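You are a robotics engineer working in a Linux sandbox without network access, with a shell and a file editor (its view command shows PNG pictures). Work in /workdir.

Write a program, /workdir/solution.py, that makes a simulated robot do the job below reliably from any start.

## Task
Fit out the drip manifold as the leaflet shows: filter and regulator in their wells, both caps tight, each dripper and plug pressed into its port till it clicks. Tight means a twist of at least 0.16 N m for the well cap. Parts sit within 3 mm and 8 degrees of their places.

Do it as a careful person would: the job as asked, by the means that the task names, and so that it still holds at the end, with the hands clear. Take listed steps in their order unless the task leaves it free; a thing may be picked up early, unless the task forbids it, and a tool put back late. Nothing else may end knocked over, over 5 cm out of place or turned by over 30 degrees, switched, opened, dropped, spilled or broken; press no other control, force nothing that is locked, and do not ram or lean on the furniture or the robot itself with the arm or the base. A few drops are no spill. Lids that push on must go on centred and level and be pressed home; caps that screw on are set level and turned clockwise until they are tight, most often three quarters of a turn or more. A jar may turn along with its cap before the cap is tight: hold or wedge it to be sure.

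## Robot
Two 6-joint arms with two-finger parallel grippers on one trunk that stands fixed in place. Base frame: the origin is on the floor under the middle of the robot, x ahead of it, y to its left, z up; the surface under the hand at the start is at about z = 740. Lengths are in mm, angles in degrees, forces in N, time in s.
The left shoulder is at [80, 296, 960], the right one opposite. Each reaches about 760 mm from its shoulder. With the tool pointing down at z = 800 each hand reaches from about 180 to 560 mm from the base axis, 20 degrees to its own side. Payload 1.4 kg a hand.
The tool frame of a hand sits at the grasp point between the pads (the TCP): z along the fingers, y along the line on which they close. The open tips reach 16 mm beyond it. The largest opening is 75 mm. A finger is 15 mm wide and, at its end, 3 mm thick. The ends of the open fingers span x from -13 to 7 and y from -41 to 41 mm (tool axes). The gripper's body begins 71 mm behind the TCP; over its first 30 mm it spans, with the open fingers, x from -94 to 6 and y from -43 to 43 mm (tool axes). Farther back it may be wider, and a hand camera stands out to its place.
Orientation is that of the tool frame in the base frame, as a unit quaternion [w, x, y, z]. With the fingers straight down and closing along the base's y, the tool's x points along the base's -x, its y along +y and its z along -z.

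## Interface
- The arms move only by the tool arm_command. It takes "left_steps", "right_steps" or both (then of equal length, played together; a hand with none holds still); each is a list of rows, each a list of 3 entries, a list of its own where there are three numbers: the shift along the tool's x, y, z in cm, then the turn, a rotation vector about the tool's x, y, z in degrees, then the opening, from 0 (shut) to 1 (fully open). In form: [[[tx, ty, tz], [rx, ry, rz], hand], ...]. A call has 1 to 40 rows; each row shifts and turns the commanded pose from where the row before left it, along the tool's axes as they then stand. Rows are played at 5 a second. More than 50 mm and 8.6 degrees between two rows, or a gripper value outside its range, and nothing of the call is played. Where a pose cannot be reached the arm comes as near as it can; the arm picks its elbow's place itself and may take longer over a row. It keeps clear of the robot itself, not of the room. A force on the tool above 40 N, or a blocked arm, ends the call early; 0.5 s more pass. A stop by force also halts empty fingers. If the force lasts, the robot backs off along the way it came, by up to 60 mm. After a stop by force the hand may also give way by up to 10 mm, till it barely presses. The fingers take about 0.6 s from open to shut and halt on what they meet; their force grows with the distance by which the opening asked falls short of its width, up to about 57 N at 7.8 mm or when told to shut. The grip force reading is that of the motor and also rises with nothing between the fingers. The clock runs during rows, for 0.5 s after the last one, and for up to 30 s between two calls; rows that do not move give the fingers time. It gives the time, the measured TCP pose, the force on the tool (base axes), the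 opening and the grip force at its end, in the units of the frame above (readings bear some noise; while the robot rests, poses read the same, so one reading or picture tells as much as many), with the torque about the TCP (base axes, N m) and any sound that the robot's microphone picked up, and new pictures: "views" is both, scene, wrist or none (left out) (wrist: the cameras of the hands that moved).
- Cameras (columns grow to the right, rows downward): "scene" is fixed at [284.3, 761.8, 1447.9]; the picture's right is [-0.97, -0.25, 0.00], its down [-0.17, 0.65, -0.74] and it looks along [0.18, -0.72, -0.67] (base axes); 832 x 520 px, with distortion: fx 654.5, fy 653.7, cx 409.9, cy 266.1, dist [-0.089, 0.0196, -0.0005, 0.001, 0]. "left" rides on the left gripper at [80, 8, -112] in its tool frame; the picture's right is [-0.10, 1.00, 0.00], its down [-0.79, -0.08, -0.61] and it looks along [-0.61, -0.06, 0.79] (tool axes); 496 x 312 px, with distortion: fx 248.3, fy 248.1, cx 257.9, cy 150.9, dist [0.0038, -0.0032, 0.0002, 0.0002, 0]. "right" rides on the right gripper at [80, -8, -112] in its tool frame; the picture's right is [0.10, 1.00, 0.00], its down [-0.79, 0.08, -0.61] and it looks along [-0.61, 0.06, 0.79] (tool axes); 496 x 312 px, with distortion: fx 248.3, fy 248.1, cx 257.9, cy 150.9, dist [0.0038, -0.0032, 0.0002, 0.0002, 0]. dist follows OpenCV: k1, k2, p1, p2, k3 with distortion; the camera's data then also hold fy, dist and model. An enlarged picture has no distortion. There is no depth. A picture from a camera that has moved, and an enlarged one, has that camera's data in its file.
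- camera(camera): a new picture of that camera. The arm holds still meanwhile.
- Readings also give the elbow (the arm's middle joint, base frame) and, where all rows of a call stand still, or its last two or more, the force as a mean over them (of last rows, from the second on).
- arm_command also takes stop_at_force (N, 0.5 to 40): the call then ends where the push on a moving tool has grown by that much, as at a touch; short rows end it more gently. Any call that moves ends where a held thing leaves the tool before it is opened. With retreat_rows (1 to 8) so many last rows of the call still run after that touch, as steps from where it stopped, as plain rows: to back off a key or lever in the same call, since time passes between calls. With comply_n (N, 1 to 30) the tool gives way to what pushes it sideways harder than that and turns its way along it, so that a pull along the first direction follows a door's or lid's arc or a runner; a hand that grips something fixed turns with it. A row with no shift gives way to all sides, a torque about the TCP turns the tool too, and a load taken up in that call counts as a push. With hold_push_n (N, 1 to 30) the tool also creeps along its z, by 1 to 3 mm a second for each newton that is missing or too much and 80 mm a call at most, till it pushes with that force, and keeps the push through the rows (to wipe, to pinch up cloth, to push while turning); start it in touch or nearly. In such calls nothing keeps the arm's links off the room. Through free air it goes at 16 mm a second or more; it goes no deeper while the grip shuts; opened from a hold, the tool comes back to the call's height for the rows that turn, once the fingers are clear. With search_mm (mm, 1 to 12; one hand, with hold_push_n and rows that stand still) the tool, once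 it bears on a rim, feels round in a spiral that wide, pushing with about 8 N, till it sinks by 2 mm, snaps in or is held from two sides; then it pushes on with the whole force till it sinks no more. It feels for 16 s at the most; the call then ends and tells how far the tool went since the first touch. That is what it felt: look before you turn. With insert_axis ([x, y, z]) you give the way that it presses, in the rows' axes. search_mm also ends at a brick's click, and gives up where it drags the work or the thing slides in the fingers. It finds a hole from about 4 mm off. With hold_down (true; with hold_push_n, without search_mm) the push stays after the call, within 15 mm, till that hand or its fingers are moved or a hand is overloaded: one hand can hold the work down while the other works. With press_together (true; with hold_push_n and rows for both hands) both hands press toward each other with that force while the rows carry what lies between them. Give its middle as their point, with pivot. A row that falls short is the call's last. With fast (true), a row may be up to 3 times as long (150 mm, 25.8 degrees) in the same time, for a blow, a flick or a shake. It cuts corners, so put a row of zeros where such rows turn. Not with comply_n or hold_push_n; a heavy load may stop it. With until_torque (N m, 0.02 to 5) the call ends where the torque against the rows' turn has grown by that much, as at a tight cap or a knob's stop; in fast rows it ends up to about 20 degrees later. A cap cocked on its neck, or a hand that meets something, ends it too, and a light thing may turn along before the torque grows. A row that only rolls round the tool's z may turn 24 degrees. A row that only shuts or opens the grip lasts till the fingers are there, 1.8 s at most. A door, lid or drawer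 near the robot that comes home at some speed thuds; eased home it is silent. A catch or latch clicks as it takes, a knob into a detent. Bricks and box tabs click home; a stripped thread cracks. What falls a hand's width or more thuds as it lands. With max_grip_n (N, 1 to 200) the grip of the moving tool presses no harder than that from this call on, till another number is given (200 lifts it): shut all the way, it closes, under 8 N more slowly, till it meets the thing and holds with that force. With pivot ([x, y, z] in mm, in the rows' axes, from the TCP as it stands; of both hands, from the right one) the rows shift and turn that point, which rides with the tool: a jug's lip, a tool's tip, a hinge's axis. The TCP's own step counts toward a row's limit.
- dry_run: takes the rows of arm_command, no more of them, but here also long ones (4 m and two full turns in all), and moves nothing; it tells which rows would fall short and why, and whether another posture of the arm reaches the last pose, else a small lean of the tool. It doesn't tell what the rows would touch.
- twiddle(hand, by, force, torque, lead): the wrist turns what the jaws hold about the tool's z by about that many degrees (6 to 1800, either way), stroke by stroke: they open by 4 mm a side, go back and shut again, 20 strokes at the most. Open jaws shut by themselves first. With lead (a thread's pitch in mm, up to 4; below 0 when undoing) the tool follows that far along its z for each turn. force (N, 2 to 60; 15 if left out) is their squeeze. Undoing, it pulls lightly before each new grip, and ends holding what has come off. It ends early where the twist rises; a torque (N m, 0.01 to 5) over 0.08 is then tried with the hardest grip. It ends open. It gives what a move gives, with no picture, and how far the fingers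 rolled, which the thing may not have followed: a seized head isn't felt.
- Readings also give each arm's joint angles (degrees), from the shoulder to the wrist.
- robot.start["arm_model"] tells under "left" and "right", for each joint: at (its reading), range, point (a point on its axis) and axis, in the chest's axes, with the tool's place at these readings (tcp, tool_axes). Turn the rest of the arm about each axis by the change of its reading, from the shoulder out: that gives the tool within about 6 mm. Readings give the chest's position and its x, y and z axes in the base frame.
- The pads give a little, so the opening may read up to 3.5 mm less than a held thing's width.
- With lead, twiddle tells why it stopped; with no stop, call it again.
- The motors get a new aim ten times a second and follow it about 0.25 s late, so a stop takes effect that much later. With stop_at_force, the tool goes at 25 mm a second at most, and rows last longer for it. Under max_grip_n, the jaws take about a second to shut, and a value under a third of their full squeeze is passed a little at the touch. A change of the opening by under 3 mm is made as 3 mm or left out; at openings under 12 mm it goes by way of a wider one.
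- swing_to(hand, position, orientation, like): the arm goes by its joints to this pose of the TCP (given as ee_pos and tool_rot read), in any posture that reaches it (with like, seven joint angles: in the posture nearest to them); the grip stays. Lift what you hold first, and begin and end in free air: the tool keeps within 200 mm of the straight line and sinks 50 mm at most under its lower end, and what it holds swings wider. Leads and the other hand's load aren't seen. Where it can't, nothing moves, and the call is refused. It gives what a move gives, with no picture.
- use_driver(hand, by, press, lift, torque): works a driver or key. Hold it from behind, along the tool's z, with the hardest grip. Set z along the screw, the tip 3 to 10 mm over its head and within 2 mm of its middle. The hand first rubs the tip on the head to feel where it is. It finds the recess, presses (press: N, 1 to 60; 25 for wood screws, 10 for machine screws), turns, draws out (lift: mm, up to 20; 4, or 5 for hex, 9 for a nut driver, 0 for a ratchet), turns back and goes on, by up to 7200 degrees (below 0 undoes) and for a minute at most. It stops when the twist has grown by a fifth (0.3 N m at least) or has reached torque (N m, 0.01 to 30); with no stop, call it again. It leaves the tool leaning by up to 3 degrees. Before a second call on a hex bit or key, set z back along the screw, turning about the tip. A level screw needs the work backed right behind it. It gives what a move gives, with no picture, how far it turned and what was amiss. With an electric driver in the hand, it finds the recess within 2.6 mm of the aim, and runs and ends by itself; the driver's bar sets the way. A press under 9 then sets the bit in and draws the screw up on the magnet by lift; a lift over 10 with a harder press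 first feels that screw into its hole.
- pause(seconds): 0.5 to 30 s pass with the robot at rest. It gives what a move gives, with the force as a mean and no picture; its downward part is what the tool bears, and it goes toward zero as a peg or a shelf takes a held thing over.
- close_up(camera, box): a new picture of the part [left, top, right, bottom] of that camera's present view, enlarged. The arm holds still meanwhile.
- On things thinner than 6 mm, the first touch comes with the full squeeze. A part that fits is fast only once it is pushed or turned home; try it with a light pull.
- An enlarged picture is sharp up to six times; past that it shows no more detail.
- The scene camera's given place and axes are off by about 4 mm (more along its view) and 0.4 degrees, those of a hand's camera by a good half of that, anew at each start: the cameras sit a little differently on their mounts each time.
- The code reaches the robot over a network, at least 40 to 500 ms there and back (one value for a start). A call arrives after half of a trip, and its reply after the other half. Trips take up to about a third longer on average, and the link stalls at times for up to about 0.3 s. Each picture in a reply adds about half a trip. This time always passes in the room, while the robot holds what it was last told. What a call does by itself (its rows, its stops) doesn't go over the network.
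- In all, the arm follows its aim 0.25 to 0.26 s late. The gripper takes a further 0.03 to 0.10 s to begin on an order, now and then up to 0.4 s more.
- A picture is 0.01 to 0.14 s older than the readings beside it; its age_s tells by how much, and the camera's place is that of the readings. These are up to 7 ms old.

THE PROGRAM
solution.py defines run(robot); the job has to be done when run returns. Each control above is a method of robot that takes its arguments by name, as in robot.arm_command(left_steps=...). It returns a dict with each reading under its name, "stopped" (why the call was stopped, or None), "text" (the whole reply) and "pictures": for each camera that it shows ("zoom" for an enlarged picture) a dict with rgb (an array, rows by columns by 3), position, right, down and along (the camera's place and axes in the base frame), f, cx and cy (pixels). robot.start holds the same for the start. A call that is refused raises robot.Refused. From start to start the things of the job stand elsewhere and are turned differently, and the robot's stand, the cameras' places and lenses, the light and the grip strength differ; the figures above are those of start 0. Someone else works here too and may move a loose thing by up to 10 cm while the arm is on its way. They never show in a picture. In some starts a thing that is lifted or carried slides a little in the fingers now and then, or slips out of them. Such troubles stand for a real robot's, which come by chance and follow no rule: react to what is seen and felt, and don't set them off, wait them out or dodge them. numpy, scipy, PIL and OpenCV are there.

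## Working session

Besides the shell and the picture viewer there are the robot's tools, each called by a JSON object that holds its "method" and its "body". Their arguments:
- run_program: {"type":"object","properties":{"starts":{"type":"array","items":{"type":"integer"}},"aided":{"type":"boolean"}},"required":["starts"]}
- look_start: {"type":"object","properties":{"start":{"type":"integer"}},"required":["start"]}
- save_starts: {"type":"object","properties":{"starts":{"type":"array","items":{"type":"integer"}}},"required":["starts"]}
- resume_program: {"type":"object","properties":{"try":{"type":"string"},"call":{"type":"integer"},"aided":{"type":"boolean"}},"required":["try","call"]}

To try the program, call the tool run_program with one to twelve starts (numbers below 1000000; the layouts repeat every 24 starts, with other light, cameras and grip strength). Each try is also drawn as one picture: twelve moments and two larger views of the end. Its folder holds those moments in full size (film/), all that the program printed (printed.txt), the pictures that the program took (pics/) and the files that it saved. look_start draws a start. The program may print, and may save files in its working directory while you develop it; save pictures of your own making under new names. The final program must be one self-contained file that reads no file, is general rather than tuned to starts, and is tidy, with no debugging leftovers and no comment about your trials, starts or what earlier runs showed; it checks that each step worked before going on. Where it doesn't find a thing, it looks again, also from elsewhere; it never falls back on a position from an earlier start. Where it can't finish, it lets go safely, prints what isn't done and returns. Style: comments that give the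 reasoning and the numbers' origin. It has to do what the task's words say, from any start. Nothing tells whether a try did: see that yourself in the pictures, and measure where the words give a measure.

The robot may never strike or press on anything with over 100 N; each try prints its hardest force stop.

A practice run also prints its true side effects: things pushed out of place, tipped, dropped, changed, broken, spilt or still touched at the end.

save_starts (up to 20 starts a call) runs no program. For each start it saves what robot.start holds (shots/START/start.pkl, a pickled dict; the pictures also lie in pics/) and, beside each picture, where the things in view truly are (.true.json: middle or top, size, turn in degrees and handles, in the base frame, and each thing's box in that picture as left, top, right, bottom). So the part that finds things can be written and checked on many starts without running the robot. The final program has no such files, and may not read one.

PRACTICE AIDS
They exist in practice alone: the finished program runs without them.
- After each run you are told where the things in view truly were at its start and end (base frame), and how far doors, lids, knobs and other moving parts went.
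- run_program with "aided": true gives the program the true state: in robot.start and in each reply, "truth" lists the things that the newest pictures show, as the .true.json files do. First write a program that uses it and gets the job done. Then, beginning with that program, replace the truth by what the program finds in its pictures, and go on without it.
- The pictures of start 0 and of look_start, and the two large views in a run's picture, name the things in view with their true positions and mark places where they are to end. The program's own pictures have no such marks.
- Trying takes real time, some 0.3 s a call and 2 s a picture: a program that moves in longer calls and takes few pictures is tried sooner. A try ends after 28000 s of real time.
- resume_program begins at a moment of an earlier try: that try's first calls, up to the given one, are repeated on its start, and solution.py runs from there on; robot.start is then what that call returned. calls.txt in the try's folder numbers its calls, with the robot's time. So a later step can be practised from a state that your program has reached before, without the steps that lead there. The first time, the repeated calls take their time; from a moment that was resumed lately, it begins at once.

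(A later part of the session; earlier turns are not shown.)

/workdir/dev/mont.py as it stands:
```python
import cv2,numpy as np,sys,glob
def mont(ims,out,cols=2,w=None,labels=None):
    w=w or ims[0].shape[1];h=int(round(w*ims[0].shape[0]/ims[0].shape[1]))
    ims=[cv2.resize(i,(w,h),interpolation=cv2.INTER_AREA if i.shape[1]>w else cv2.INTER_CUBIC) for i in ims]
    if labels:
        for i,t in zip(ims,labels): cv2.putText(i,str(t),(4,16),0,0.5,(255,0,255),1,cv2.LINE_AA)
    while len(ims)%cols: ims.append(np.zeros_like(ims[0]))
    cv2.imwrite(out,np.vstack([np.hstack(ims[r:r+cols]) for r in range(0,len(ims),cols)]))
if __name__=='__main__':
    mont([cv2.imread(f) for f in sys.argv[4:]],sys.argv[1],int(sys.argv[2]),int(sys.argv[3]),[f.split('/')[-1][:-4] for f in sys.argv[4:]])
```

{"method": "run_program", "body": {"starts": [2,11,23,4,7,16], "aided": true}}

```text
start 2: the program ran to its end; ended at 1137 s after 801 calls; force stops 0; side effects: none; picture: runs/023_start2/film.png
truly, at the start (base frame, mm): mesh filter middle [315.0, 261.0, 767.0], turned -33.0 degrees; pressure regulator middle [711.0, 261.0, 767.0], turned 127.0 degrees; well cap middle [591.0, 66.0, 756.0], turned -156.0 degrees; well cap middle [265.0, -15.0, 756.0], turned 12.0 degrees; red dripper middle [552.0, -440.0, 751.0], turned 133.0 degrees; blue dripper middle [557.0, -247.0, 751.0], turned -5.0 degrees; blanking plug middle [591.0, -45.0, 749.0], turned 75.0 degrees; green dripper middle [352.0, -44.0, 751.0], turned 79.0 degrees; green dripper middle [339.0, -347.0, 751.0], turned -31.0 degrees; blanking plug middle [602.0, -106.0, 749.0], turned -128.0 degrees; red dripper middle [349.0, -91.0, 751.0], turned 56.0 degrees; blue dripper middle [594.0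, -412.0, 751.0], turned -11.0 degrees; dripper block middle [490.0, -330.0, 749.0], turned -90.0 degrees
truly, at the end (base frame, mm): mesh filter middle [562.0, 277.0, 752.0], turned -61.0 degrees; pressure regulator middle [711.0, 261.0, 767.0], turned 127.0 degrees; well cap middle [591.0, 66.0, 756.0], turned -156.0 degrees; well cap middle [265.0, -15.0, 756.0], turned 12.0 degrees; red dripper middle [552.0, -440.0, 751.0], turned 133.0 degrees; blue dripper middle [557.0, -247.0, 751.0], turned -5.0 degrees; blanking plug middle [591.0, -45.0, 749.0], turned 75.0 degrees; green dripper middle [352.0, -44.0, 751.0], turned 79.0 degrees; green dripper middle [339.0, -347.0, 751.0], turned -31.0 degrees; blanking plug middle [602.0, -106.0, 749.0], turned -128.0 degrees; red dripper middle [349.0, -91.0, 751.0], turned 56.0 degrees; blue dripper middle [594.0, -412.0, 751.0], turned -11.0 degrees
Trying again: the filter doesn't go in
Trying again: the left arm finds no clear way
Trying again: the filter doesn't go in
Trying again: the filter doesn't go in
Giving up: the filter doesn't go in
Not fitted: filter, regulator, cap, cap, red dripper, red dripper, green dripper, green dripper, blue dripper, blue dripper, plug, plug

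start 11: the program ran to its end; ended at 728 s after 299 calls; force stops 0; side effects: none; picture: runs/023_start11/film.png
truly, at the start (base frame, mm): mesh filter middle [292.0, 189.0, 767.0], turned -56.0 degrees; pressure regulator middle [386.0, 361.0, 767.0], turned 44.0 degrees; well cap middle [588.0, 564.0, 756.0], turned -17.0 degrees; well cap middle [619.0, 287.0, 756.0], turned -78.0 degrees; red dripper middle [571.0, 158.0, 751.0], turned -92.0 degrees; blue dripper middle [388.0, 190.0, 751.0], turned 121.0 degrees; blanking plug middle [727.0, -70.0, 749.0], turned -59.0 degrees; green dripper middle [630.0, 167.0, 751.0], turned -132.0 degrees; green dripper middle [496.0, -8.0, 751.0], turned 31.0 degrees; blanking plug middle [337.0, 115.0, 749.0], turned 116.0 degrees; red dripper middle [379.0, -176.0, 751.0], turned -64.0 degrees; blue dripper middle [653.0, -62.0, 751.0], turned 67.0 degrees; dripper block middle [490.0, -80.0, 749.0], turned -90.0 degrees
truly, at the end (base frame, mm): mesh filter middle [480.0, 319.0, 797.0], turned -109.0 degrees; pressure regulator middle [386.0, 361.0, 767.0], turned 44.0 degrees; well cap middle [588.0, 564.0, 756.0], turned -17.0 degrees; well cap middle [619.0, 287.0, 756.0], turned -78.0 degrees; red dripper middle [571.0, 158.0, 751.0], turned -92.0 degrees; blue dripper middle [388.0, 190.0, 751.0], turned 121.0 degrees; blanking plug middle [634.0, -91.0, 749.0], turned -174.0 degrees; green dripper middle [630.0, 167.0, 751.0], turned -132.0 degrees; green dripper middle [496.0, -8.0, 751.0], turned 31.0 degrees; blanking plug middle [337.0, 115.0, 749.0], turned 116.0 degrees; red dripper middle [379.0, -176.0, 751.0], turned -64.0 degrees; blue dripper middle [637.0, -55.0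, 751.0], turned 156.0 degrees
Trying again: a plug isn't where it was
Trying again: a plug isn't where it was
Trying again: a plug isn't where it was
Trying again: a filter isn't in its seat
Trying again: a filter seems to lie where no hand gets at it
Trying again: the filter lies otherwise than it seemed
Trying again: the filter lies otherwise than it seemed
Trying again: a filter isn't where it was
Trying again: a filter isn't where it was
Trying again: a filter isn't where it was
Trying again: a filter seems to lie where no hand gets at it
Trying again: no filter is to be seen
Giving up: a filter isn't where it was
Not fitted: filter, regulator, cap, cap, red dripper, red dripper, green dripper, green dripper, blue dripper, blue dripper, plug, plug

start 23: the program ran to its end; ended at 2393 s after 1359 calls; force stops 0; side effects: none; picture: runs/023_start23/film.png
truly, at the start (base frame, mm): mesh filter middle [430.0, 311.0, 767.0], turned -144.0 degrees; pressure regulator middle [317.0, 130.0, 767.0], turned 89.0 degrees; well cap middle [406.0, 504.0, 756.0], turned -112.0 degrees; well cap middle [778.0, 327.0, 756.0], turned 108.0 degrees; red dripper middle [627.0, -51.0, 751.0], turned 97.0 degrees; blue dripper middle [329.0, -122.0, 751.0], turned 119.0 degrees; blanking plug middle [456.0, -321.0, 749.0], turned -154.0 degrees; green dripper middle [627.0, -146.0, 751.0], turned -8.0 degrees; green dripper middle [597.0, 37.0, 751.0], turned 136.0 degrees; blanking plug middle [311.0, 27.0, 749.0], turned 138.0 degrees; red dripper middle [591.0, 8.0, 751.0], turned -114.0 degrees; blue dripper middle [401.0, -286.0, 751.0], turned 142.0 degrees; dripper block middle [490.0, -180.0, 749.0], turned -90.0 degrees
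truly, at the end (base frame, mm): mesh filter middle [479.0, 218.0, 793.0], turned -155.0 degrees; pressure regulator middle [479.0, 145.0, 793.0], turned -107.0 degrees; well cap middle [480.0, 218.0, 810.0], turned -99.0 degrees; well cap middle [480.0, 145.0, 810.0], turned 49.0 degrees; red dripper middle [506.0, -8.0, 796.0], turned -100.0 degrees; blue dripper middle [506.0, -52.0, 796.0], turned 162.0 degrees; blanking plug middle [506.0, 36.0, 793.0], turned 158.0 degrees; green dripper middle [454.0, -52.0, 796.0], turned 109.0 degrees; green dripper middle [506.0, 80.0, 796.0], turned 167.0 degrees; blanking plug middle [454.0, -8.0, 793.0], turned -123.0 degrees; red dripper middle [454.0, 80.0, 796.0], turned 115.0 degrees; blue dripper middle [454.0, 36.0, 796.0], turned -43.0 degrees
Trying again: the filter doesn't go in
Trying again: the blue dripper doesn't go in
Trying again: the plug didn't click
Trying again: the plug didn't click
All parts are fitted.

start 4: the program ran to its end; ended at 1534 s after 774 calls; force stops 0; side effects: none; picture: runs/023_start4/film.png
truly, at the start (base frame, mm): mesh filter middle [522.0, -43.0, 767.0], turned 45.0 degrees; pressure regulator middle [648.0, -52.0, 767.0], turned -112.0 degrees; well cap middle [570.0, -386.0, 756.0], turned -83.0 degrees; well cap middle [409.0, -190.0, 756.0], turned -104.0 degrees; red dripper middle [320.0, -625.0, 751.0], turned -175.0 degrees; blue dripper middle [146.0, -519.0, 751.0], turned -122.0 degrees; blanking plug middle [313.0, -186.0, 749.0], turned -142.0 degrees; green dripper middle [212.0, -633.0, 751.0], turned 114.0 degrees; green dripper middle [232.0, -328.0, 751.0], turned -62.0 degrees; blanking plug middle [459.0, -467.0, 749.0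], turned 137.0 degrees; red dripper middle [399.0, -587.0, 751.0], turned 110.0 degrees; blue dripper middle [328.0, -471.0, 751.0], turned 114.0 degrees; dripper block middle [255.0, -509.0, 749.0], turned -135.0 degrees
truly, at the end (base frame, mm): mesh filter middle [530.0, -221.0, 793.0], turned 21.0 degrees; pressure regulator middle [478.0, -271.0, 793.0], turned -163.0 degrees; well cap middle [529.0, -221.0, 810.0], turned -60.0 degrees; well cap middle [477.0, -272.0, 810.0], turned -39.0 degrees; red dripper middle [398.0, -361.0, 789.0], turned -124.0 degrees; blue dripper middle [146.0, -519.0, 751.0], turned -122.0 degrees; blanking plug middle [313.0, -186.0, 749.0], turned -142.0 degrees; green dripper middle [212.0, -633.0, 751.0], turned 114.0 degrees; green dripper middle [232.0, -328.0, 751.0], turned -62.0 degrees; blanking plug middle [459.0, -467.0, 749.0], turned 137.0 degrees; red dripper middle [413.0, -300.0, 796.0], turned 126.0 degrees; blue dripper middle [328.0, -471.0, 751.0], turned 114.0 degrees; dripper block middle [255.0, -509.0, 749.0], turned -135.0 degrees
Trying again: the filter sits badly in the fingers
Trying again: the manifold can't be made out
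Trying again: the red dripper doesn't seem to sit right
Trying again: a red dripper isn't in its seat
Trying again: no red dripper is to be seen
Trying again: no red dripper is to be seen
Trying again: no red dripper is to be seen
Giving up: no red dripper is to be seen
Not fitted: red dripper, green dripper, green dripper, blue dripper, blue dripper, plug, plug

start 7: the program ran to its end; ended at 2172 s after 1010 calls; force stops 0; side effects: none; picture: runs/023_start7/film.png
truly, at the start (base frame, mm): mesh filter middle [449.0, 331.0, 767.0], turned -82.0 degrees; pressure regulator middle [443.0, 488.0, 767.0], turned -34.0 degrees; well cap middle [424.0, 253.0, 756.0], turned 140.0 degrees; well cap middle [357.0, 353.0, 756.0], turned -178.0 degrees; red dripper middle [326.0, -45.0, 751.0], turned -62.0 degrees; blue dripper middle [451.0, -322.0, 751.0], turned 156.0 degrees; blanking plug middle [660.0, 25.0, 749.0], turned -52.0 degrees; green dripper middle [588.0, -10.0, 751.0], turned 176.0 degrees; green dripper middle [595.0, -53.0, 751.0], turned 138.0 degrees; blanking plug middle [622.0, -117.0, 749.0], turned -155.0 degrees; red dripper middle [333.0, -218.0, 751.0], turned 54.0 degrees; blue dripper middle [372.0, -16.0, 751.0], turned 65.0 degrees; dripper block middle [490.0, -230.0, 749.0], turned -90.0 degrees
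truly, at the end (base frame, mm): mesh filter middle [479.0, 169.0, 793.0], turned 59.0 degrees; pressure regulator middle [480.0, 96.0, 793.0], turned -95.0 degrees; well cap middle [480.0, 168.0, 810.0], turned 61.0 degrees; well cap middle [480.0, 95.0, 810.0], turned -152.0 degrees; red dripper middle [454.0, 30.0, 796.0], turned -180.0 degrees; blue dripper middle [486.0, -67.0, 789.0], turned -162.0 degrees; blanking plug middle [660.0, 25.0, 749.0], turned -52.0 degrees; green dripper middle [506.0, 30.0, 796.0], turned -155.0 degrees; green dripper middle [454.0, -102.0, 796.0], turned 153.0 degrees; blanking plug middle [622.0, -117.0, 749.0], turned -155.0 degrees; red dripper middle [506.0, -58.0, 796.0], turned -179.0 degrees; blue dripper middle [454.0, -14.0, 796.0], turned -150.0 degrees
Trying again: a cap isn't where it was
Trying again: the blue dripper doesn't seem to sit right
Trying again: a blue dripper isn't in its seat
Trying again: no blue dripper is to be seen
Trying again: no blue dripper is to be seen
Trying again: no blue dripper is to be seen
Giving up: no blue dripper is to be seen
Not fitted: blue dripper, plug, plug

start 16: the program ran to its end; ended at 813 s after 291 calls; force stops 0; side effects: none; picture: runs/023_start16/film.png
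truly, at the start (base frame, mm): mesh filter middle [333.0, 154.0, 767.0], turned 35.0 degrees; pressure regulator middle [641.0, 285.0, 767.0], turned -45.0 degrees; well cap middle [380.0, 279.0, 756.0], turned 113.0 degrees; well cap middle [420.0, 490.0, 756.0], turned 45.0 degrees; red dripper middle [652.0, -190.0, 751.0], turned -5.0 degrees; blue dripper middle [328.0, -141.0, 751.0], turned 108.0 degrees; blanking plug middle [299.0, 0.0, 749.0], turned -136.0 degrees; green dripper middle [581.0, -71.0, 751.0], turned -41.0 degrees; green dripper middle [525.0, -319.0, 751.0], turned 19.0 degrees; blanking plug middle [656.0, -103.0, 749.0], turned 121.0 degrees; red dripper middle [364.0, -237.0, 751.0], turned -129.0 degrees; blue dripper middle [341.0, -297.0, 751.0], turned -89.0 degrees; dripper block middle [490.0, -230.0, 749.0], turned -90.0 degrees
truly, at the end (base frame, mm): mesh filter middle [480.0, 168.0, 796.0], turned -108.0 degrees; pressure regulator middle [641.0, 285.0, 767.0], turned -45.0 degrees; well cap middle [380.0, 279.0, 756.0], turned 113.0 degrees; well cap middle [420.0, 490.0, 756.0], turned 45.0 degrees; red dripper middle [652.0, -190.0, 751.0], turned -5.0 degrees; blue dripper middle [328.0, -141.0, 751.0], turned 108.0 degrees; blanking plug middle [299.0, 0.0, 749.0], turned -136.0 degrees; green dripper middle [581.0, -71.0, 751.0], turned -41.0 degrees; green dripper middle [525.0, -319.0, 751.0], turned 19.0 degrees; blanking plug middle [656.0, -103.0, 749.0], turned 121.0 degrees; red dripper middle [364.0, -237.0, 751.0], turned -129.0 degrees; blue dripper middle [341.0, -297.0, 751.0], turned -89.0 degrees
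Trying again: a filter isn't in its seat
Trying again: a filter isn't where it was
Trying again: a filter seems to lie where no hand gets at it
Trying again: no filter is to be seen
Trying again: no filter is to be seen
Trying again: no filter is to be seen
Giving up: no filter is to be seen
Not fitted: filter, regulator, cap, cap, red dripper, red dripper, green dripper, green dripper, blue dripper, blue dripper, plug, plug
```

```bash
cd /workdir && for s in 16 11; do echo == $s; awk '/PICK filter/{f=1} f' runs/023_start$s/log.txt | grep -v RECOVER | cut -c1-210 | head -24; done
```

```text
== 16
 150.5 #51 PICK filter [334. 156. 767.] 0.74 left L-0 sl-0 g0 sk0 open46 q[-21.  25. 118.  37.  -0. -59.]
 169.7 #54 rest filter q 0.74 at [334.6 156.6 767.4] yaw -153 tilt 0.5 | TRUE err [1.6 2.6 0.4] yaw 35.0 tilt 0 o028
 181.4 #61   inhand True q 0.80 moved [0.1 0.1 0.1] 0.3 deg w 22.4 ERR [ 0.6 -0.  -0.5] 1 o029
 181.4 #61   picked w 22.4/23.8 F 56 vs plan [-0.62 -0.02  0.21] 0.2 deg
 181.4 #61 INSERT filter [481. 170.] 0.87 left L-0 sl0 gNone skNone open33 q[-23.  44.  79.  57.  -0.  82.]
 190.7 #64   inhand True q 0.77 moved [0.1 0.1 0.1] 0.6 deg w 22.4 ERR [-0.2 -1.   0.1] 0 o030
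 190.7 #65 sight False q 0.49 [ 0. -0.  0.] [0. 0. 0.] o031
 190.7 #66 sight True q 0.64 [ 0.33  0.99 -1.54] [0.1  0.13 0.05] o032
 196.5 #69   push 1.5 [ 1.2 -0.2 41.5] -> [ 0.   0.  35.9] tilt 0.1 TRUE [479.0, 167.0, 831.0] y-109 t0 [-0.5, 1.3, 2.9]
 199.3 #70   push 3 [ 0.   0.  35.9] -> [ 0.7 -0.8  9. ] tilt 0.5 TRUE [480.0, 167.0, 805.0] y-108 t0 [-0.1, 0.6, 8.9]
 200.8 #71   push 6 [ 0.7 -0.8  9. ] -> [ 0.4 -0.2  0. ] tilt 0.4 TRUE [480.0, 168.0, 796.0] y-108 t0 [0.8, -1.2, 8.7]
 206.0 #74   inserted tries 1 fast False TRUE [480.0, 168.0, 796.0] y-108 t0
 208.1 #76 sight True q 0.72 [-0.35 -0.07 -0.03] [0.11 0.11 0.19] o033
 208.1 #76   sits False filter q 0.88 [ 0.2 -0.1  3.8] tilt 0.4 TRUE [480.0, 168.0, 796.0] y-108 t0 o034
 212.2 #78 sight True q 0.78 [-0.26  0.07  0.16] [0.2  0.18 0.16] o035
 212.2 #78   sits False filter q 0.85 [0.3 0.1 3.8] tilt 0.6 TRUE [480.0, 168.0, 796.0] y-108 t0 o036
 216.0 #80 sight True q 0.71 [ 0.32 -0.49  0.96] [-0.18  0.23  0.06] o037
 216.0 #80   sits False filter q 0.89 [ 0.4 -0.   4.1] tilt 0.8 TRUE [480.0, 168.0, 796.0] y-108 t0 o038
 216.0 #80 SETBACK in inspect : a filter isn't in its seat
 216.0 #80 SEEK ['filter']
 258.6 #99 rest filter q 0.23 at [514.3 241.4 767.2] yaw -77 tilt 0.0 | TRUE err [ 34.3  73.4 -28.8] yaw -108.0 tilt 0 o039
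 264.4 #102 rest filter q 0.57 at [544.8 179.  763.9] yaw 111 tilt 90.0 | TRUE err [ 64.8  11.  -32.1] yaw -108.0 tilt 0 o040
 264.4 #102 PICK filter [545. 179. 764.] 0.52 left L45 sl-0 g-45 sk0 open46 q[ -2.  46.  95.  17. -40.  58.]
 281.8 #105 sight True q 0.77 [ 0.7  -1.73 -0.32] [ 0.05 -0.32 -0.16] o041
== 11
 226.4 #85 PICK filter [293. 192. 767.] 0.74 left L0 sl-0 g0 sk0 open46 q[-27.  19. 128.  34.  -0.   3.]
 246.1 #88 rest filter q 0.77 at [294.9 192.4 768. ] yaw 173 tilt 0.3 | TRUE err [2.9 3.4 1. ] yaw -56.0 tilt 0 o041
 258.6 #97   inhand True q 0.93 moved [ 0.1  0.1 -0.1] 0.4 deg w 22.4 ERR [1.  0.2 0.1] 0 o042
 258.6 #97   picked w 22.4/23.8 F 54 vs plan [-0.23  0.1   0.27] 0.6 deg
 258.6 #97 INSERT filter [481. 323.] 0.87 left L0 sl0 gNone skNone open33 q[-3. 38. 89. 53. -0. 82.]
 264.5 #100   inhand True q 0.85 moved [ 0.1  0.  -0.2] 0.2 deg w 22.4 ERR [ 1.6 -0.7 -0.4] 0 o043
 264.5 #101 sight True q 0.58 [-1.13 -0.26 -0.66] [ 0.26 -0.02 -0.01] o044
 267.8 #103   push 1.5 [ 1.7  0.3 41.6] -> [-0.3 -0.  35.8] tilt 0.4 TRUE [480.0, 319.0, 830.0] y-109 t1 [-2.7, -0.4, 2.9]
 270.2 #104   push 3 [-0.3 -0.  35.8] -> [ 0.6  1.  11. ] tilt 0.8 TRUE [480.0, 319.0, 806.0] y-108 t1 [0.3, 0.5, 9.6]
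 271.8 #105   push 6 [ 0.6  1.  11. ] -> [ 0.3 -0.   2.1] tilt 0.4 TRUE [480.0, 319.0, 797.0] y-109 t1 [1.4, -1.6, 9.9]
 276.9 #108   inserted tries 1 fast False TRUE [480.0, 319.0, 797.0] y-109 t1
 279.1 #110 sight True q 0.78 [-0.85  0.09 -0.23] [0.1  0.1  0.17] o045
 279.1 #110   sits False filter q 0.90 [0.3 0.1 3.7] tilt 0.3 TRUE [480.0, 319.0, 797.0] y-109 t1 o046
 283.0 #112 sight True q 0.75 [-0.29 -0.14 -0.44] [-0.04 -0.03  0.12] o047
 283.0 #112   sits False filter q 0.89 [0.1 0.1 4.1] tilt 0.8 TRUE [480.0, 319.0, 797.0] y-109 t1 o048
 288.5 #114 sight True q 0.75 [0.31 0.34 0.  ] [ 0.15 -0.22  0.07] o049
 288.5 #114   sits False filter q 0.89 [ 0.1 -0.   3.5] tilt 0.2 TRUE [480.0, 319.0, 797.0] y-109 t1 o050
 288.5 #114 SETBACK in inspect : a filter isn't in its seat
 288.5 #114 SEEK ['filter']
 292.2 #117 rest filter q 0.54 at [ 88.7 408.8 751.9] yaw 90 tilt 90.0 | TRUE err [-391.3   89.8  -45.1] yaw -109.0 tilt 1 o051
 292.2 #117 SETBACK in fetch : a filter seems to lie where no hand gets at it
 292.2 #117 SEEK ['filter']
 304.4 #121 rest filter q 0.00 at [598.8 361.  767.4] yaw 0 tilt 0.0 | TRUE err [118.8  42.  -29.6] yaw -109.0 tilt 1 o052
 314.2 #127 rest filter q 0.00 at [754.4 763.7 751.9] yaw -105 tilt 90.0 | TRUE err [274.4 444.7 -45.1] yaw -109.0 tilt 1 o053
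```

```bash
cd /workdir && for s in 2; do echo == $s; grep -A2 BEARINGS runs/023_start$s/log.txt | cut -c1-200; awk '/PICK filter/{f=1} f' runs/023_start$s/log.txt | grep -v RECOVER | cut -c1-190 | head -34; done
```

```text
== 2
 122.0 #50 BEARINGS missing [] M [481.13 -49.05] 0.2
 122.0 #50   arm left [ 3.31 -2.28 -4.78] [25. -3. -5.] [-0.8 -0.1  0.1  6.9  2.  -1. ]
 122.0 #50   arm right [ 2.52  5.27 -1.21] [-13.  -3.   2.] [ 0.   0.   0.2 -3.5 -0.9 -1.4]
 122.0 #50 PICK filter [315. 261. 767.] 0.74 left L-45 sl-0 g-45 sk0 open46 q[ 25.  38. 126.  46. -37. -47.]
 143.2 #53 rest filter q 0.60 at [314.5 263.3 767.8] yaw 43 tilt 0.1 | TRUE err [-0.5  2.3  0.8] yaw -33.0 tilt 0 o027
 153.1 #60   inhand True q 0.86 moved [-0.2  0.2 -0.1] 0.3 deg w 22.7 ERR [0.5 0.7 1. ] 0 o028
 153.1 #60   picked w 22.7/23.8 F 57 vs plan [ 0.41  0.36 -1.58] 0.6 deg
 153.1 #60 INSERT filter [481.  69.] 0.65 left L-45 sl1 gNone skNone open34 q[-50.  52.  83.  49.  44.  83.]
 164.9 #64   inhand True q 0.90 moved [-0.2  0.3 -0.4] 1.1 deg w 22.7 ERR [-0.5 -2.3 -1.1] 0 o029
 164.9 #65 sight True q 0.71 [ 0.75  1.54 -2.86] [-0.52  0.55  0.23] o030
 167.8 #67   push 1.5 [ 0.4 -1.4 41.7] -> [-0.4 -0.5 35.6] tilt 0.1 TRUE [479.0, 67.0, 833.0] y109 t2 [-1.3, 3.5, 1.7]
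 170.4 #68   push 3 [-0.4 -0.5 35.6] -> [ 2.9  1.8 24.1] tilt 3.4 TRUE [479.0, 66.0, 825.0] y107 t5 [-7.0, -2.0, 12.3]
 172.3 #69   push 6 [ 2.9  1.8 24.1] -> [ 3.5  0.1 21.5] tilt 3.2 TRUE [479.0, 66.0, 823.0] y108 t5 [-4.5, -0.9, 13.9]
 185.6 #81   settle n 10 0.8 [ 1.75 -1.28  8.46] [ 1.27 -0.6   2.02] lags [[-1.3, -3.3, -1.0, -0.7, 1.0, -1.0], [0.2, 1.3, 0.4, 2.7, 4.4, 0.5]]
 186.9 #82   push 1.5 [-1.1  0.5 34.4] -> [-2.2 -0.4 31.2] tilt 1.2 TRUE [479.0, 68.0, 828.0] y106 t1 [2.9, 1.0, 0.1]
 189.3 #83   push 3 [-2.2 -0.4 31.2] -> [ 1.7  1.2 24.5] tilt 5.9 TRUE [478.0, 66.0, 824.0] y106 t8 [-4.2, 5.5, 7.3]
 191.2 #84   push 6 [ 1.7  1.2 24.5] -> [ 1.6 -1.2 22.1] tilt 5.0 TRUE [479.0, 65.0, 824.0] y107 t7 [-7.8, 3.4, 12.3]
 205.1 #96   settle n 10 0.8 [-4.41 -5.7  -7.1 ] [-1.98  1.3   0.57] lags [[-1.3, -1.5, -0.8, -0.7, -0.6, -0.7], [0.1, 0.9, 0.3, 0.3, 2.9, 0.4]]
 206.4 #97   push 1.5 [ 6.2  6.5 49.9] -> [ 2.2  8.5 36.5] tilt 2.3 TRUE [481.0, 74.0, 833.0] y108 t4 [-1.7, 4.2, 2.9]
 208.9 #98   push 3 [ 2.2  8.5 36.5] -> [ 3.4  1.8 31.9] tilt 4.5 TRUE [481.0, 70.0, 833.0] y107 t7 [-1.6, -0.2, 12.2]
 211.3 #99   push 6 [ 3.4  1.8 31.9] -> [ 3.9  1.6 30.3] tilt 4.4 TRUE [482.0, 70.0, 833.0] y107 t7 [-6.2, 0.8, 16.2]
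 216.5 #103   push 1.5 [-0.6 -3.  41.4] -> [-2.  -2.7 37.2] tilt 0.2 TRUE [477.0, 64.0, 834.0] y108 t1 [-4.0, 5.9, 2.1]
 219.5 #106   inhand True q 0.91 moved [-0.1 -0.  -0.1] 0.1 deg w 22.7 ERR [ 0.7 -0.5 -0.7] -1 o031
 219.5 #107 sight True q 0.65 [-0.37  1.18 -2.34] [0.02 0.38 0.32] o032
 226.3 #112   push 1.5 [ 0.4 -1.  41.7] -> [-1.2 -0.1 33.3] tilt 1.1 TRUE [479.0, 67.0, 830.0] y107 t2 [-2.3, 2.5, 4.2]
 228.6 #113   push 3 [-1.2 -0.1 33.3] -> [ 1.3  0.8 24.7] tilt 2.8 TRUE [479.0, 67.0, 825.0] y108 t5 [-7.5, 0.1, 13.6]
 230.6 #114   push 6 [ 1.3  0.8 24.7] -> [ 1.3  0.2 21.4] tilt 2.8 TRUE [479.0, 67.0, 823.0] y107 t5 [-4.9, -1.4, 14.6]
 243.7 #126   settle n 10 0.8 [ 1.97 -0.09  8.3 ] [ 1.91 -0.16  1.92] lags [[-0.8, -3.3, -0.6, -0.3, 0.5, -1.4], [0.1, 1.4, 0.3, 3.1, 3.9, 0.6]]
 245.1 #127   push 1.5 [-2.7  0.2 34.5] -> [-3.7 -0.6 30.7] tilt 2.4 TRUE [478.0, 69.0, 826.0] y106 t2 [4.2, 0.0, -0.4]
 247.4 #128   push 3 [-3.7 -0.6 30.7] -> [-0.3  1.2 24.2] tilt 5.5 TRUE [478.0, 66.0, 824.0] y107 t8 [-5.9, 3.6, 9.1]
 249.4 #129   push 6 [-0.3  1.2 24.2] -> [ 1.  -1.5 22.4] tilt 5.1 TRUE [479.0, 65.0, 823.0] y107 t7 [-6.1, -0.6, 13.9]
 262.4 #141   settle n 10 0.8 [ 4.06 -1.24  9.1 ] [-0.48 -2.75  1.16] lags [[-0.8, -3.3, -1.3, -0.3, 2.2, -0.9], [0.0, 1.4, 0.3, 2.9, 5.6, 0.7]]
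 263.8 #142   push 1.5 [-2.  -0.6 33.7] -> [-2.2 -0.3 30.9] tilt 2.7 TRUE [481.0, 67.0, 825.0] y107 t2 [-3.9, 5.8, -1.9]
 266.1 #143   push 3 [-2.2 -0.3 30.9] -> [ 1.4  0.2 26.4] tilt 6.2 TRUE [479.0, 65.0, 824.0] y106 t8 [-4.4, -1.8, 9.3]
 268.3 #144   push 6 [ 1.4  0.2 26.4] -> [ 1.5  0.  23.5] tilt 6.1 TRUE [479.0, 65.0, 824.0] y106 t8 [-7.4, -1.0, 13.8]
 281.7 #156   settle n 10 0.8 [4.29 0.03 7.9 ] [-0.49 -1.42  1.05] lags [[-0.8, -3.3, -1.5, -0.3, 2.8, -1.8], [0.6, 1.4, -0.1, 3.1, 6.2, 1.3]]
 283.0 #157   push 1.5 [-1.3  2.4 34.9] -> [-1.8  2.7 31.4] tilt 1.4 TRUE [480.0, 68.0, 826.0] y107 t1 [-3.3, 2.6, -0.5]
```

```bash
cd /workdir && for s in 23 4 7; do echo == $s; awk '/PICK filter/{f=1} /PICK cap/{f=0} f' runs/023_start$s/log.txt | grep -E "PICK|INSERT|push [36]|inserted|sits|SETB" | cut -c1-170 | awk '{a[NR]=$0} END{for(i=1;i<=NR;i++) if(i<=6||i>NR-11) print a[i]}'; done
```

```text
== 23
 164.8 #61 PICK filter [432. 310. 767.] 0.73 left L0 sl0 g0 sk0 open46 q[ -4.  34. 103.  43.  -0.  74.]
 186.9 #70 INSERT filter [481. 218.] 0.87 left L0 sl-0 gNone skNone open33 q[-16.  42.  83.  56.  -1.  81.]
 203.7 #82   push 3 [-0.7 -0.5 36.2] -> [ 0.9  0.6 16.3] tilt 1.5 TRUE [480.0, 218.0, 811.0] y-164 t1 [-0.7, 0.2, 11.7]
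 205.5 #83   push 6 [ 0.9  0.6 16.3] -> [ 0.6 -0.4  7.3] tilt 0.7 TRUE [481.0, 218.0, 802.0] y-163 t0 [-0.2, -1.7, 11.0]
 216.7 #90   push 3 [-1.8 -0.1 36. ] -> [ 0.6 -0.5 16. ] tilt 0.9 TRUE [480.0, 218.0, 811.0] y-163 t1 [-0.9, -1.5, 11.1]
 218.3 #91   push 6 [ 0.6 -0.5 16. ] -> [ 0.6 -0.6  7.8] tilt 0.5 TRUE [481.0, 219.0, 803.0] y-163 t0 [-0.4, -1.4, 11.4]
 371.5 #188 SETBACK in insert : the filter doesn't go in
 385.6 #197 PICK filter [338. 301. 768.] 0.74 left L0 sl0 g0 sk0 open46 q[  1.  24. 120.  37.   0.   1.]
 398.0 #205 INSERT filter [481. 218.] 0.82 left L-0 sl0 gNone skNone open33 q[-16.  42.  83.  56.  -0.  81.]
 410.7 #212   push 3 [-0.7 -0.6 30.8] -> [-0.5 -1.  -0.3] tilt 0.5 TRUE [479.0, 218.0, 794.0] y-155 t1 [2.1, -1.7, 8.2]
 415.1 #215   inserted tries 1 fast False TRUE [479.0, 218.0, 793.0] y-155 t0
 417.6 #217   sits True filter q 0.90 [0.1 0.2 0.7] tilt 1.3 TRUE [479.0, 218.0, 793.0] y-155 t0 o046
 417.6 #217 PICK regulator [318. 128. 767.] 0.74 left L0 sl0 g0 sk0 open42 q[-40.  25. 118.  37.  -1.  55.]
 431.0 #225 INSERT regulator [481. 145.] 0.86 left L-0 sl-1 gNone skNone open29 q[-14.  45.  77.  58.  -0. -82.]
 451.6 #236   push 3 [-1.2  1.  33.8] -> [-1.1  0.1 -1.5] tilt 0.1 TRUE [479.0, 145.0, 794.0] y-107 t0 [1.2, -0.5, 3.9]
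 456.1 #239   inserted tries 1 fast False TRUE [479.0, 145.0, 793.0] y-107 t0
 458.4 #241   sits True regulator q 0.88 [ 0.1 -0.   0.3] tilt 0.5 TRUE [479.0, 145.0, 793.0] y-107 t0 o052
== 4
 115.6 #49 PICK filter [523. -46. 767.] 0.71 right L-45 sl0 g-45 sk0 open46 q[ 47.  64.  69.  43. -44. -98.]
 162.1 #65 INSERT filter [ 531. -222.] NO HOLD
 162.1 #65 SETBACK in insert : the filter sits badly in the fingers
 179.6 #73 PICK filter [505. -62. 752.] 0.73 right L45 sl-0 g-45 sk0 open46 q[ 37.  42. 112. -11. -25.  29.]
 194.8 #83 INSERT filter [ 531. -222.] 0.71 right L-45 sl1 gNone skNone open33 q[ 30.  54.  83.  46. -45. -90.]
 214.4 #93   push 3 [-2.6 -1.  34. ] -> [-2.2 -1.4 -2.3] tilt 0.3 TRUE [528.0, -221.0, 794.0] y23 t1 [-1.2, 0.4, 5.7]
 218.8 #96   inserted tries 1 fast False TRUE [530.0, -221.0, 793.0] y21 t0
 223.7 #98   sits True filter q 0.82 [ 0.  -0.3  0.8] tilt 0.8 TRUE [530.0, -221.0, 793.0] y21 t0 o036
 223.7 #98 PICK regulator [650. -54. 767.] 0.63 right L65 sl-0 g65 sk0 open42 q[ 26.  57.  89. -29. -10.   5.]
 240.2 #107 INSERT regulator [ 480. -274.] 0.87 right L71 sl2 gNone skNone open30 q[ 22.  29. 140. -44. -54.  31.]
 246.2 #112 SETBACK in insert : the manifold can't be made out
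 263.4 #120 PICK regulator [321. -80. 754.] 0.89 right L-11 sl-0 g-110 sk0 open42 q[ 53.  39. 110.  37. -10. -67.]
 311.2 #142 PICK regulator [330. -76. 751.] 0.62 right L-25 sl0 g65 sk0 open42 q[ 62.  50.  96.  48. -21. -58.]
 334.8 #153 INSERT regulator [ 480. -274.] 0.88 right L58 sl-3 gNone skNone open30 q[ 19.  23. 131. -14. -45.  36.]
 387.6 #188   push 3 [-0.2 -0.2 34.2] -> [0.1 1.4 0.4] tilt 0.5 TRUE [477.0, -271.0, 794.0] y-163 t0 [-1.0, 1.0, 7.8]
 392.4 #191   inserted tries 5 fast False TRUE [478.0, -271.0, 793.0] y-163 t0
 396.2 #193   sits True regulator q 0.79 [ 0.1 -0.1  1. ] tilt 0.9 TRUE [478.0, -271.0, 793.0] y-163 t0 o055
== 7
 138.3 #50 PICK filter [453. 332. 767.] 0.73 left L0 sl0 g0 sk0 open46 q[ -1.  36. 100.  44.   0.  74.]
 163.4 #59 INSERT filter [484. 170.] 0.64 left L-0 sl-0 gNone skNone open34 q[-11.  43.  82.  56.   0. -79.]
 180.0 #67   push 3 [-0.6  0.8 30.1] -> [0.4 0.7 0.3] tilt 0.3 TRUE [480.0, 169.0, 794.0] y60 t0 [2.2, -1.2, 6.8]
 184.4 #70   inserted tries 1 fast False TRUE [479.0, 169.0, 793.0] y60 t0
 186.7 #72   sits True filter q 0.89 [ 0.3 -0.3  0.8] tilt 1.5 TRUE [479.0, 169.0, 793.0] y60 t0 o033
 186.7 #72 PICK regulator [447. 489. 767.] 0.73 left L-45 sl0 g-45 sk0 open42 q[ 7. 53. 90. 47. 44. 77.]
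 207.2 #81 INSERT regulator [484.  97.] 0.88 left L-46 sl1 gNone skNone open29 q[-46.  50.  88.  43.  46.  88.]
 226.5 #93   push 3 [-0.7  0.2 34. ] -> [-0.3 -0.   0.1] tilt 0.2 TRUE [479.0, 95.0, 794.0] y-95 t0 [-1.2, 0.5, 4.7]
 230.9 #96   inserted tries 2 fast False TRUE [480.0, 96.0, 793.0] y-95 t0
 235.7 #98   sits True regulator q 0.81 [ 0.  -0.2  0.5] tilt 0.6 TRUE [480.0, 96.0, 793.0] y-95 t0 o039
```

```bash
cd /workdir && rm -f v/a.jpg && python dev/mont.py v/a.jpg 3 620 runs/023_start16/o028*.jpg runs/023_start16/o030*.jpg runs/023_start16/o034*.jpg runs/023_start16/o036*.jpg runs/023_start7/o033*.jpg runs/023_start2/o029*.jpg; grep -E "push [36]" runs/023_start23/log.txt | head -28 | cut -c1-150 | tail -22
```

```text
 230.9 #99   push 3 [-1.5 -1.  36. ] -> [ 0.8 -2.  13.7] tilt 0.7 TRUE [481.0, 218.0, 809.0] y-163 t1 [0.0, 1.2, 11.0]
 232.4 #100   push 6 [ 0.8 -2.  13.7] -> [ 0.3 -1.6  5.1] tilt 0.4 TRUE [481.0, 218.0, 800.0] y-164 t0 [-0.1, -0.4, 11.1]
 265.2 #120   push 3 [-0.7  0.6 36.6] -> [ 0.8  0.4 13.5] tilt 0.7 TRUE [480.0, 217.0, 808.0] y9 t1 [-0.5, 0.7, 11.3]
 266.9 #121   push 6 [ 0.8  0.4 13.5] -> [0.6 0.4 5.5] tilt 0.7 TRUE [480.0, 217.0, 800.0] y9 t1 [-0.2, 2.1, 10.4]
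 282.0 #131   push 3 [-1.9  0.7 33.2] -> [-0.1  1.1  7.4] tilt 0.3 TRUE [480.0, 218.0, 802.0] y9 t0 [1.3, 0.9, 9.9]
 283.2 #132   push 6 [-0.1  1.1  7.4] -> [-0.2  1.1  4.4] tilt 0.3 TRUE [480.0, 218.0, 799.0] y10 t0 [-0.1, 1.0, 11.7]
 294.8 #139   push 3 [-0.8 -0.3 33.8] -> [ 0.  -0.8  6.6] tilt 0.3 TRUE [480.0, 217.0, 800.0] y10 t1 [-0.8, 2.0, 10.1]
 296.2 #140   push 6 [ 0.  -0.8  6.6] -> [ 0.2 -0.7  3.8] tilt 0.0 TRUE [480.0, 217.0, 798.0] y9 t0 [-0.3, -0.4, 10.7]
 368.0 #186   push 3 [-0.6 -0.5 36.7] -> [ 0.9 -0.6 12.3] tilt 1.3 TRUE [480.0, 217.0, 806.0] y10 t1 [-2.4, 1.8, 10.3]
 369.4 #187   push 6 [ 0.9 -0.6 12.3] -> [ 0.7 -0.6  6.3] tilt 1.2 TRUE [480.0, 217.0, 801.0] y10 t1 [-0.3, 2.5, 10.8]
 410.7 #212   push 3 [-0.7 -0.6 30.8] -> [-0.5 -1.  -0.3] tilt 0.5 TRUE [479.0, 218.0, 794.0] y-155 t1 [2.1, -1.7, 8.2]
 451.6 #236   push 3 [-1.2  1.  33.8] -> [-1.1  0.1 -1.5] tilt 0.1 TRUE [479.0, 145.0, 794.0] y-107 t0 [1.2, -0.5, 3.9]
 801.3 #450   push 3 [ 1.3 -0.2  2.9] -> [ 3.  -0.3  2.4] tilt 0.3 TRUE [482.0, 146.0, 822.0] y51 t2 [-6.6, 1.5, 3.1]
 802.5 #451   push 6 [ 3.  -0.3  2.4] -> [2.7 0.2 1.5] tilt 0.6 TRUE [482.0, 146.0, 822.0] y50 t1 [4.6, 0.1, 4.3]
1171.3 #659   push 3 [1.  0.7 3.1] -> [1.6 0.8 0.4] tilt 0.3 TRUE [506.0, -8.0, 797.0] y-101 t0 [0.3, 1.0, 5.7]
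1331.7 #746   push 3 [0.5 0.9 2.1] -> [-0.   1.3 -1. ] tilt 0.6 TRUE [454.0, 80.0, 797.0] y116 t1 [0.5, 1.0, 5.0]
1515.3 #830   push 3 [ 1.1 -0.4  3.8] -> [ 0.9 -0.7 -0.1] tilt 0.3 TRUE [454.0, -52.0, 797.0] y109 t0 [0.3, 0.9, 6.3]
1643.8 #892   push 3 [ 0.3 -0.1  2. ] -> [ 0.3 -0.3 -0.8] tilt 0.3 TRUE [506.0, 80.0, 797.0] y170 t1 [-0.8, -0.9, 6.5]
1740.2 #947   push 3 [-0.1  0.1  3.9] -> [ 0.7 -0.3  0.3] tilt 0.3 TRUE [506.0, -52.0, 797.0] y161 t0 [1.1, -1.4, 5.5]
2062.3 #1176   push 3 [-0.4  0.3  4.2] -> [ 0.5  0.1 -1.4] tilt 0.4 TRUE [454.0, 36.0, 797.0] y-45 t3 [-1.9, -0.1, 5.4]
2146.9 #1222   push 3 [0.1 0.2 3.5] -> [ 0.3 -0.1 -0.3] tilt 0.2 TRUE [454.0, -8.0, 794.0] y-123 t0 [-0.7, 0.8, 5.6]
2305.6 #1312   push 3 [-0.6 -0.3  2.6] -> [-0.8  0.6 -1.1] tilt 0.4 TRUE [506.0, 36.0, 794.0] y155 t1 [-0.7, 0.2, 6.4]
```

View /workdir/v/a.jpg

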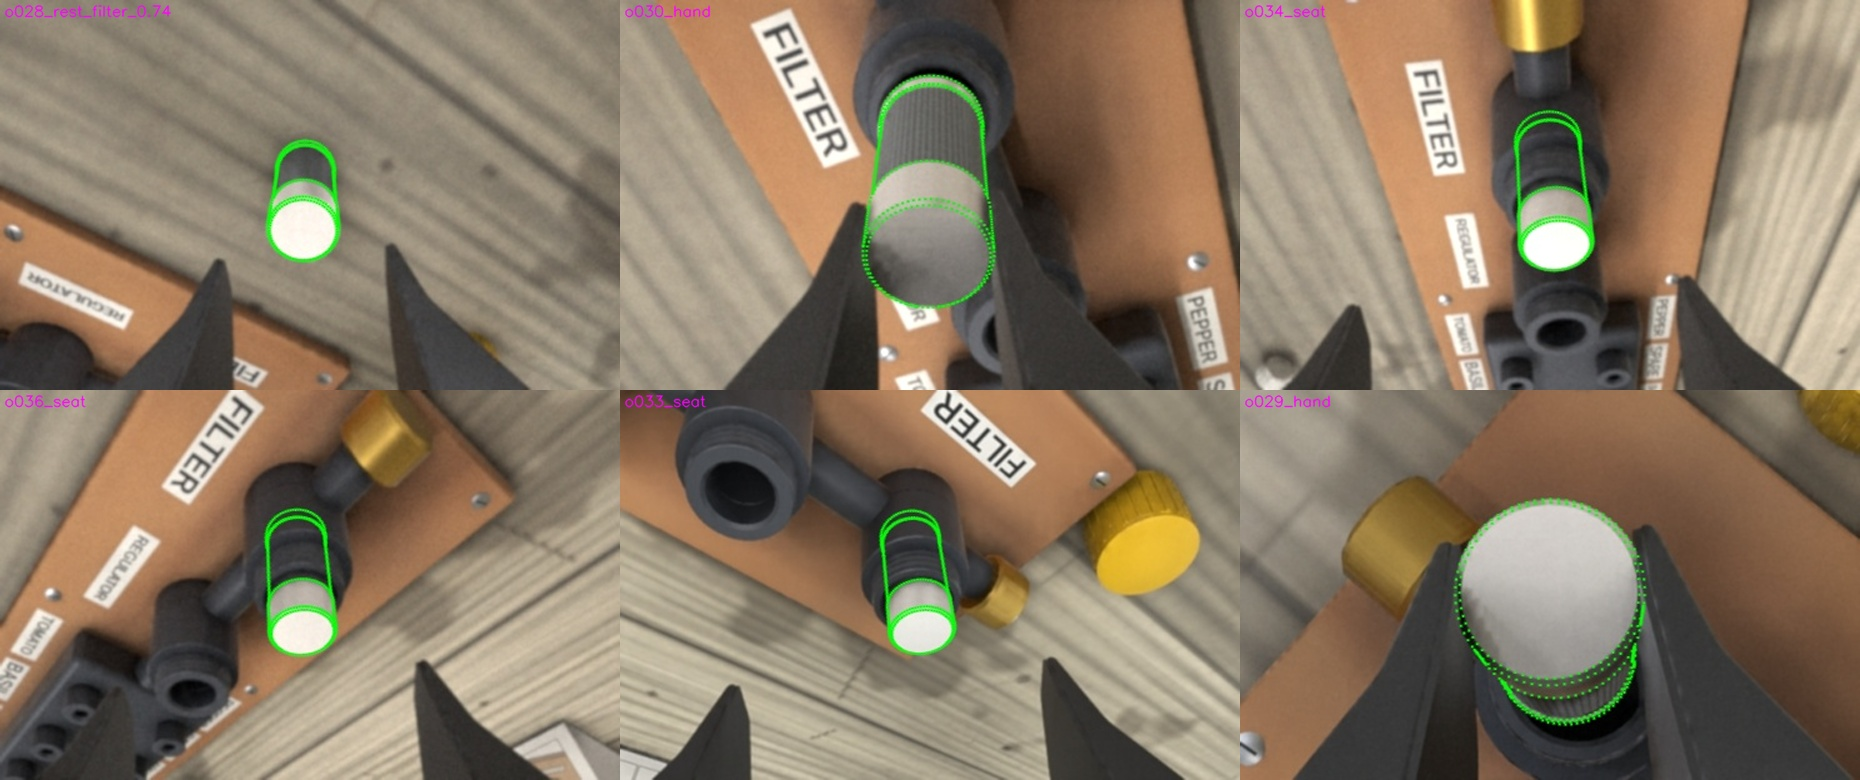

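```bash
cd /workdir && awk '/PICK plug/{f=1} f' runs/023_start23/log.txt | grep -vE "RECOVER|settle|sight" | cut -c1-165 | head -70
```

```text
2091.3 #1194 PICK plug [312.  27. 749.] 0.62 right L-25 sl-0 g65 sk0 open40 q[34. 55. 87. 44. 25. 77.]
2111.7 #1198 rest plug q 0.79 at [310.2  26.5 749.4] yaw -42 tilt 90.1 | TRUE err [-0.8 -0.5  0.4] yaw 138.0 tilt 90 o147
2133.4 #1214   inhand True q 0.80 moved [0.3 0.1 0.3] 0.7 deg w 16.5 ERR [-2.5 -0.1  1.3] 0 o148
2133.4 #1214   picked w 16.5/18.0 F 60 vs plan [ 1.64 -0.47  0.31] 2.0 deg
2133.4 #1214 INSERT plug [455.  -8.] 0.89 right L64 sl-2 gNone skNone open28 q[ 46.  39. 122. -38. -34.  17.]
2140.6 #1217   inhand True q 0.90 moved [-0.   0.2  0.1] 1.6 deg w 16.5 ERR [-1.9  0.3 -1. ] -0 o149
2145.6 #1221   push 1.5 [0.6 1.2 9.4] -> [0.1 0.2 3.5] tilt 0.9 TRUE [454.0, -8.0, 797.0] y-122 t1 [0.0, 1.2, 3.5]
2146.9 #1222   push 3 [0.1 0.2 3.5] -> [ 0.3 -0.1 -0.3] tilt 0.2 TRUE [454.0, -8.0, 794.0] y-123 t0 [-0.7, 0.8, 5.6]
2151.2 #1225   inserted tries 1 fast False TRUE [454.0, -8.0, 794.0] y-123 t0
2151.2 #1225 PRESS plug
2170.3 #1229   sits True plug q 0.74 [0.  0.1 1. ] tilt 0.5 TRUE [454.0, -8.0, 794.0] y-123 t0 o152
2188.2 #1242   push 14 [452.49  -3.62 799.3 ] [-3.2, 2.1, 19.2]
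2189.6 #1243   push 19 [452.26  -3.45 799.56] [3.5, -1.8, 16.6]
2190.9 #1244   push 24 [450.65  -2.11 797.23] [4.0, -1.6, 19.8]
2196.0 #1247 SETBACK in press : the plug didn't click
2198.1 #1249   sits True plug q 0.81 [0.2 0.1 0.9] tilt 0.4 TRUE [454.0, -8.0, 794.0] y-123 t0 o154
2198.1 #1249 PRESS plug
2200.6 #1251   sits True plug q 0.74 [0.1 0.3 1. ] tilt 0.7 TRUE [454.0, -8.0, 794.0] y-123 t0 o156
2209.1 #1256   push 14 [453.22  -4.37 799.29] [-6.1, 3.4, 18.8]
2210.5 #1257   push 19 [453.24  -4.34 799.3 ] [-0.1, -0.6, 17.8]
2211.8 #1258   push 24 [452.74  -3.95 798.69] [0.2, -1.0, 21.6]
2213.3 #1259    < arm_command  ['heard: snap']
2213.3 #1259   push 29 [452.92  -4.15 797.42] [-3.1, 0.7, 24.0]
2218.1 #1263   sits True plug q 0.80 [ 0.   0.1 -0.3] tilt 0.5 TRUE [454.0, -8.0, 793.0] y-123 t0 o158
2218.1 #1263 PICK plug [ 458. -321.  749.] 0.83 right L-0 sl0 g90 sk0 open40 q[ -1.  55.  77.  48.  -0. -20.]
2239.1 #1267 rest plug q 0.78 at [ 457.6 -321.   748.7] yaw 26 tilt 90.1 | TRUE err [ 1.6 -0.  -0.3] yaw -154.0 tilt 90 o159
2252.6 #1276   inhand True q 0.90 moved [-0.6  0.2 -0.5] 0.9 deg w 16.7 ERR [ 0.   0.7 -1.1] 0 o160
2252.6 #1276   picked w 16.7/18.0 F 60 vs plan [-0.89 -0.33 -2.28] 1.7 deg
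2252.6 #1276 SET DOWN [ 314. -251.  749.]
2264.2 #1283 rest plug q 0.82 at [ 318.9 -239.5  749.1] yaw 61 tilt 90.0 | TRUE err [ 1.9 -0.5  0.1] yaw 150.0 tilt 90 o161
2264.2 #1283 PICK plug [ 319. -239.  749.] 0.62 right L-25 sl0 g65 sk0 open40 q[ 27.  49. 100.  52. -14. -32.]
2267.7 #1285 rest plug q 0.81 at [ 319.3 -239.9  749.5] yaw 61 tilt 90.1 | TRUE err [ 2.3 -0.9  0.5] yaw 150.0 tilt 90 o162
2289.7 #1302   inhand True q 0.81 moved [ 1.1 -1.  -1. ] 4.6 deg w 16.3 ERR [-0.4  0.1  2.6] -1 o163
2289.7 #1302   picked w 16.3/18.0 F 60 vs plan [ 1.75  0.18 -1.09] 1.9 deg
2289.7 #1302 INSERT plug [507.  36.] 0.88 right L63 sl1 gNone skNone open27 q[ 44.  48. 102. -27. -31.  19.]
2297.3 #1305   inhand True q 0.86 moved [-0.1 -0.2  0.1] 1.1 deg w 16.3 ERR [-2.2  0.8 -0.9] -1 o164
2304.3 #1311   push 1.5 [ 0.5  1.1 10.4] -> [-0.6 -0.3  2.6] tilt 0.8 TRUE [506.0, 36.0, 797.0] y154 t0 [1.6, 0.7, 3.0]
2305.6 #1312   push 3 [-0.6 -0.3  2.6] -> [-0.8  0.6 -1.1] tilt 0.4 TRUE [506.0, 36.0, 794.0] y155 t1 [-0.7, 0.2, 6.4]
2309.7 #1315   inserted tries 1 fast False TRUE [506.0, 36.0, 794.0] y155 t0
2309.7 #1315 PRESS plug
2328.3 #1319   sits True plug q 0.84 [-0.   0.1  0.8] tilt 0.5 TRUE [506.0, 36.0, 794.0] y155 t0 o167
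2344.8 #1330   push 14 [504.12  39.41 799.3 ] [-6.3, 3.9, 18.5]
2346.2 #1331   push 19 [504.12  39.34 799.26] [3.1, -1.4, 17.5]
2347.8 #1332   push 24 [501.68  40.5  796.52] [4.8, -0.6, 22.1]
2352.5 #1335 SETBACK in press : the plug didn't click
2354.7 #1337   sits True plug q 0.81 [0.2 0.1 0.7] tilt 0.9 TRUE [506.0, 36.0, 794.0] y155 t0 o169
2354.7 #1337 PRESS plug
2357.4 #1339   sits True plug q 0.76 [0.2 0.  0.7] tilt 0.8 TRUE [506.0, 36.0, 794.0] y155 t0 o171
2373.6 #1350   push 14 [505.45  38.78 806.77] [1.6, -1.4, 8.3]
2375.0 #1351   push 19 [505.44  38.8  805.42] [-6.1, 2.5, 8.9]
2376.5 #1352   push 24 [504.96  39.09 804.18] [2.5, -1.4, 19.9]
2377.7 #1353    < arm_command  ['heard: snap']
2377.7 #1353   push 29 [503.86  39.75 801.57] [-2.7, 1.6, 22.7]
2382.5 #1357   sits True plug q 0.71 [ 0.   0.2 -0.5] tilt 1.0 TRUE [506.0, 36.0, 793.0] y158 t0 o173
2392.8 #1359 END real 1718 s cpu 145 s pics 151
```

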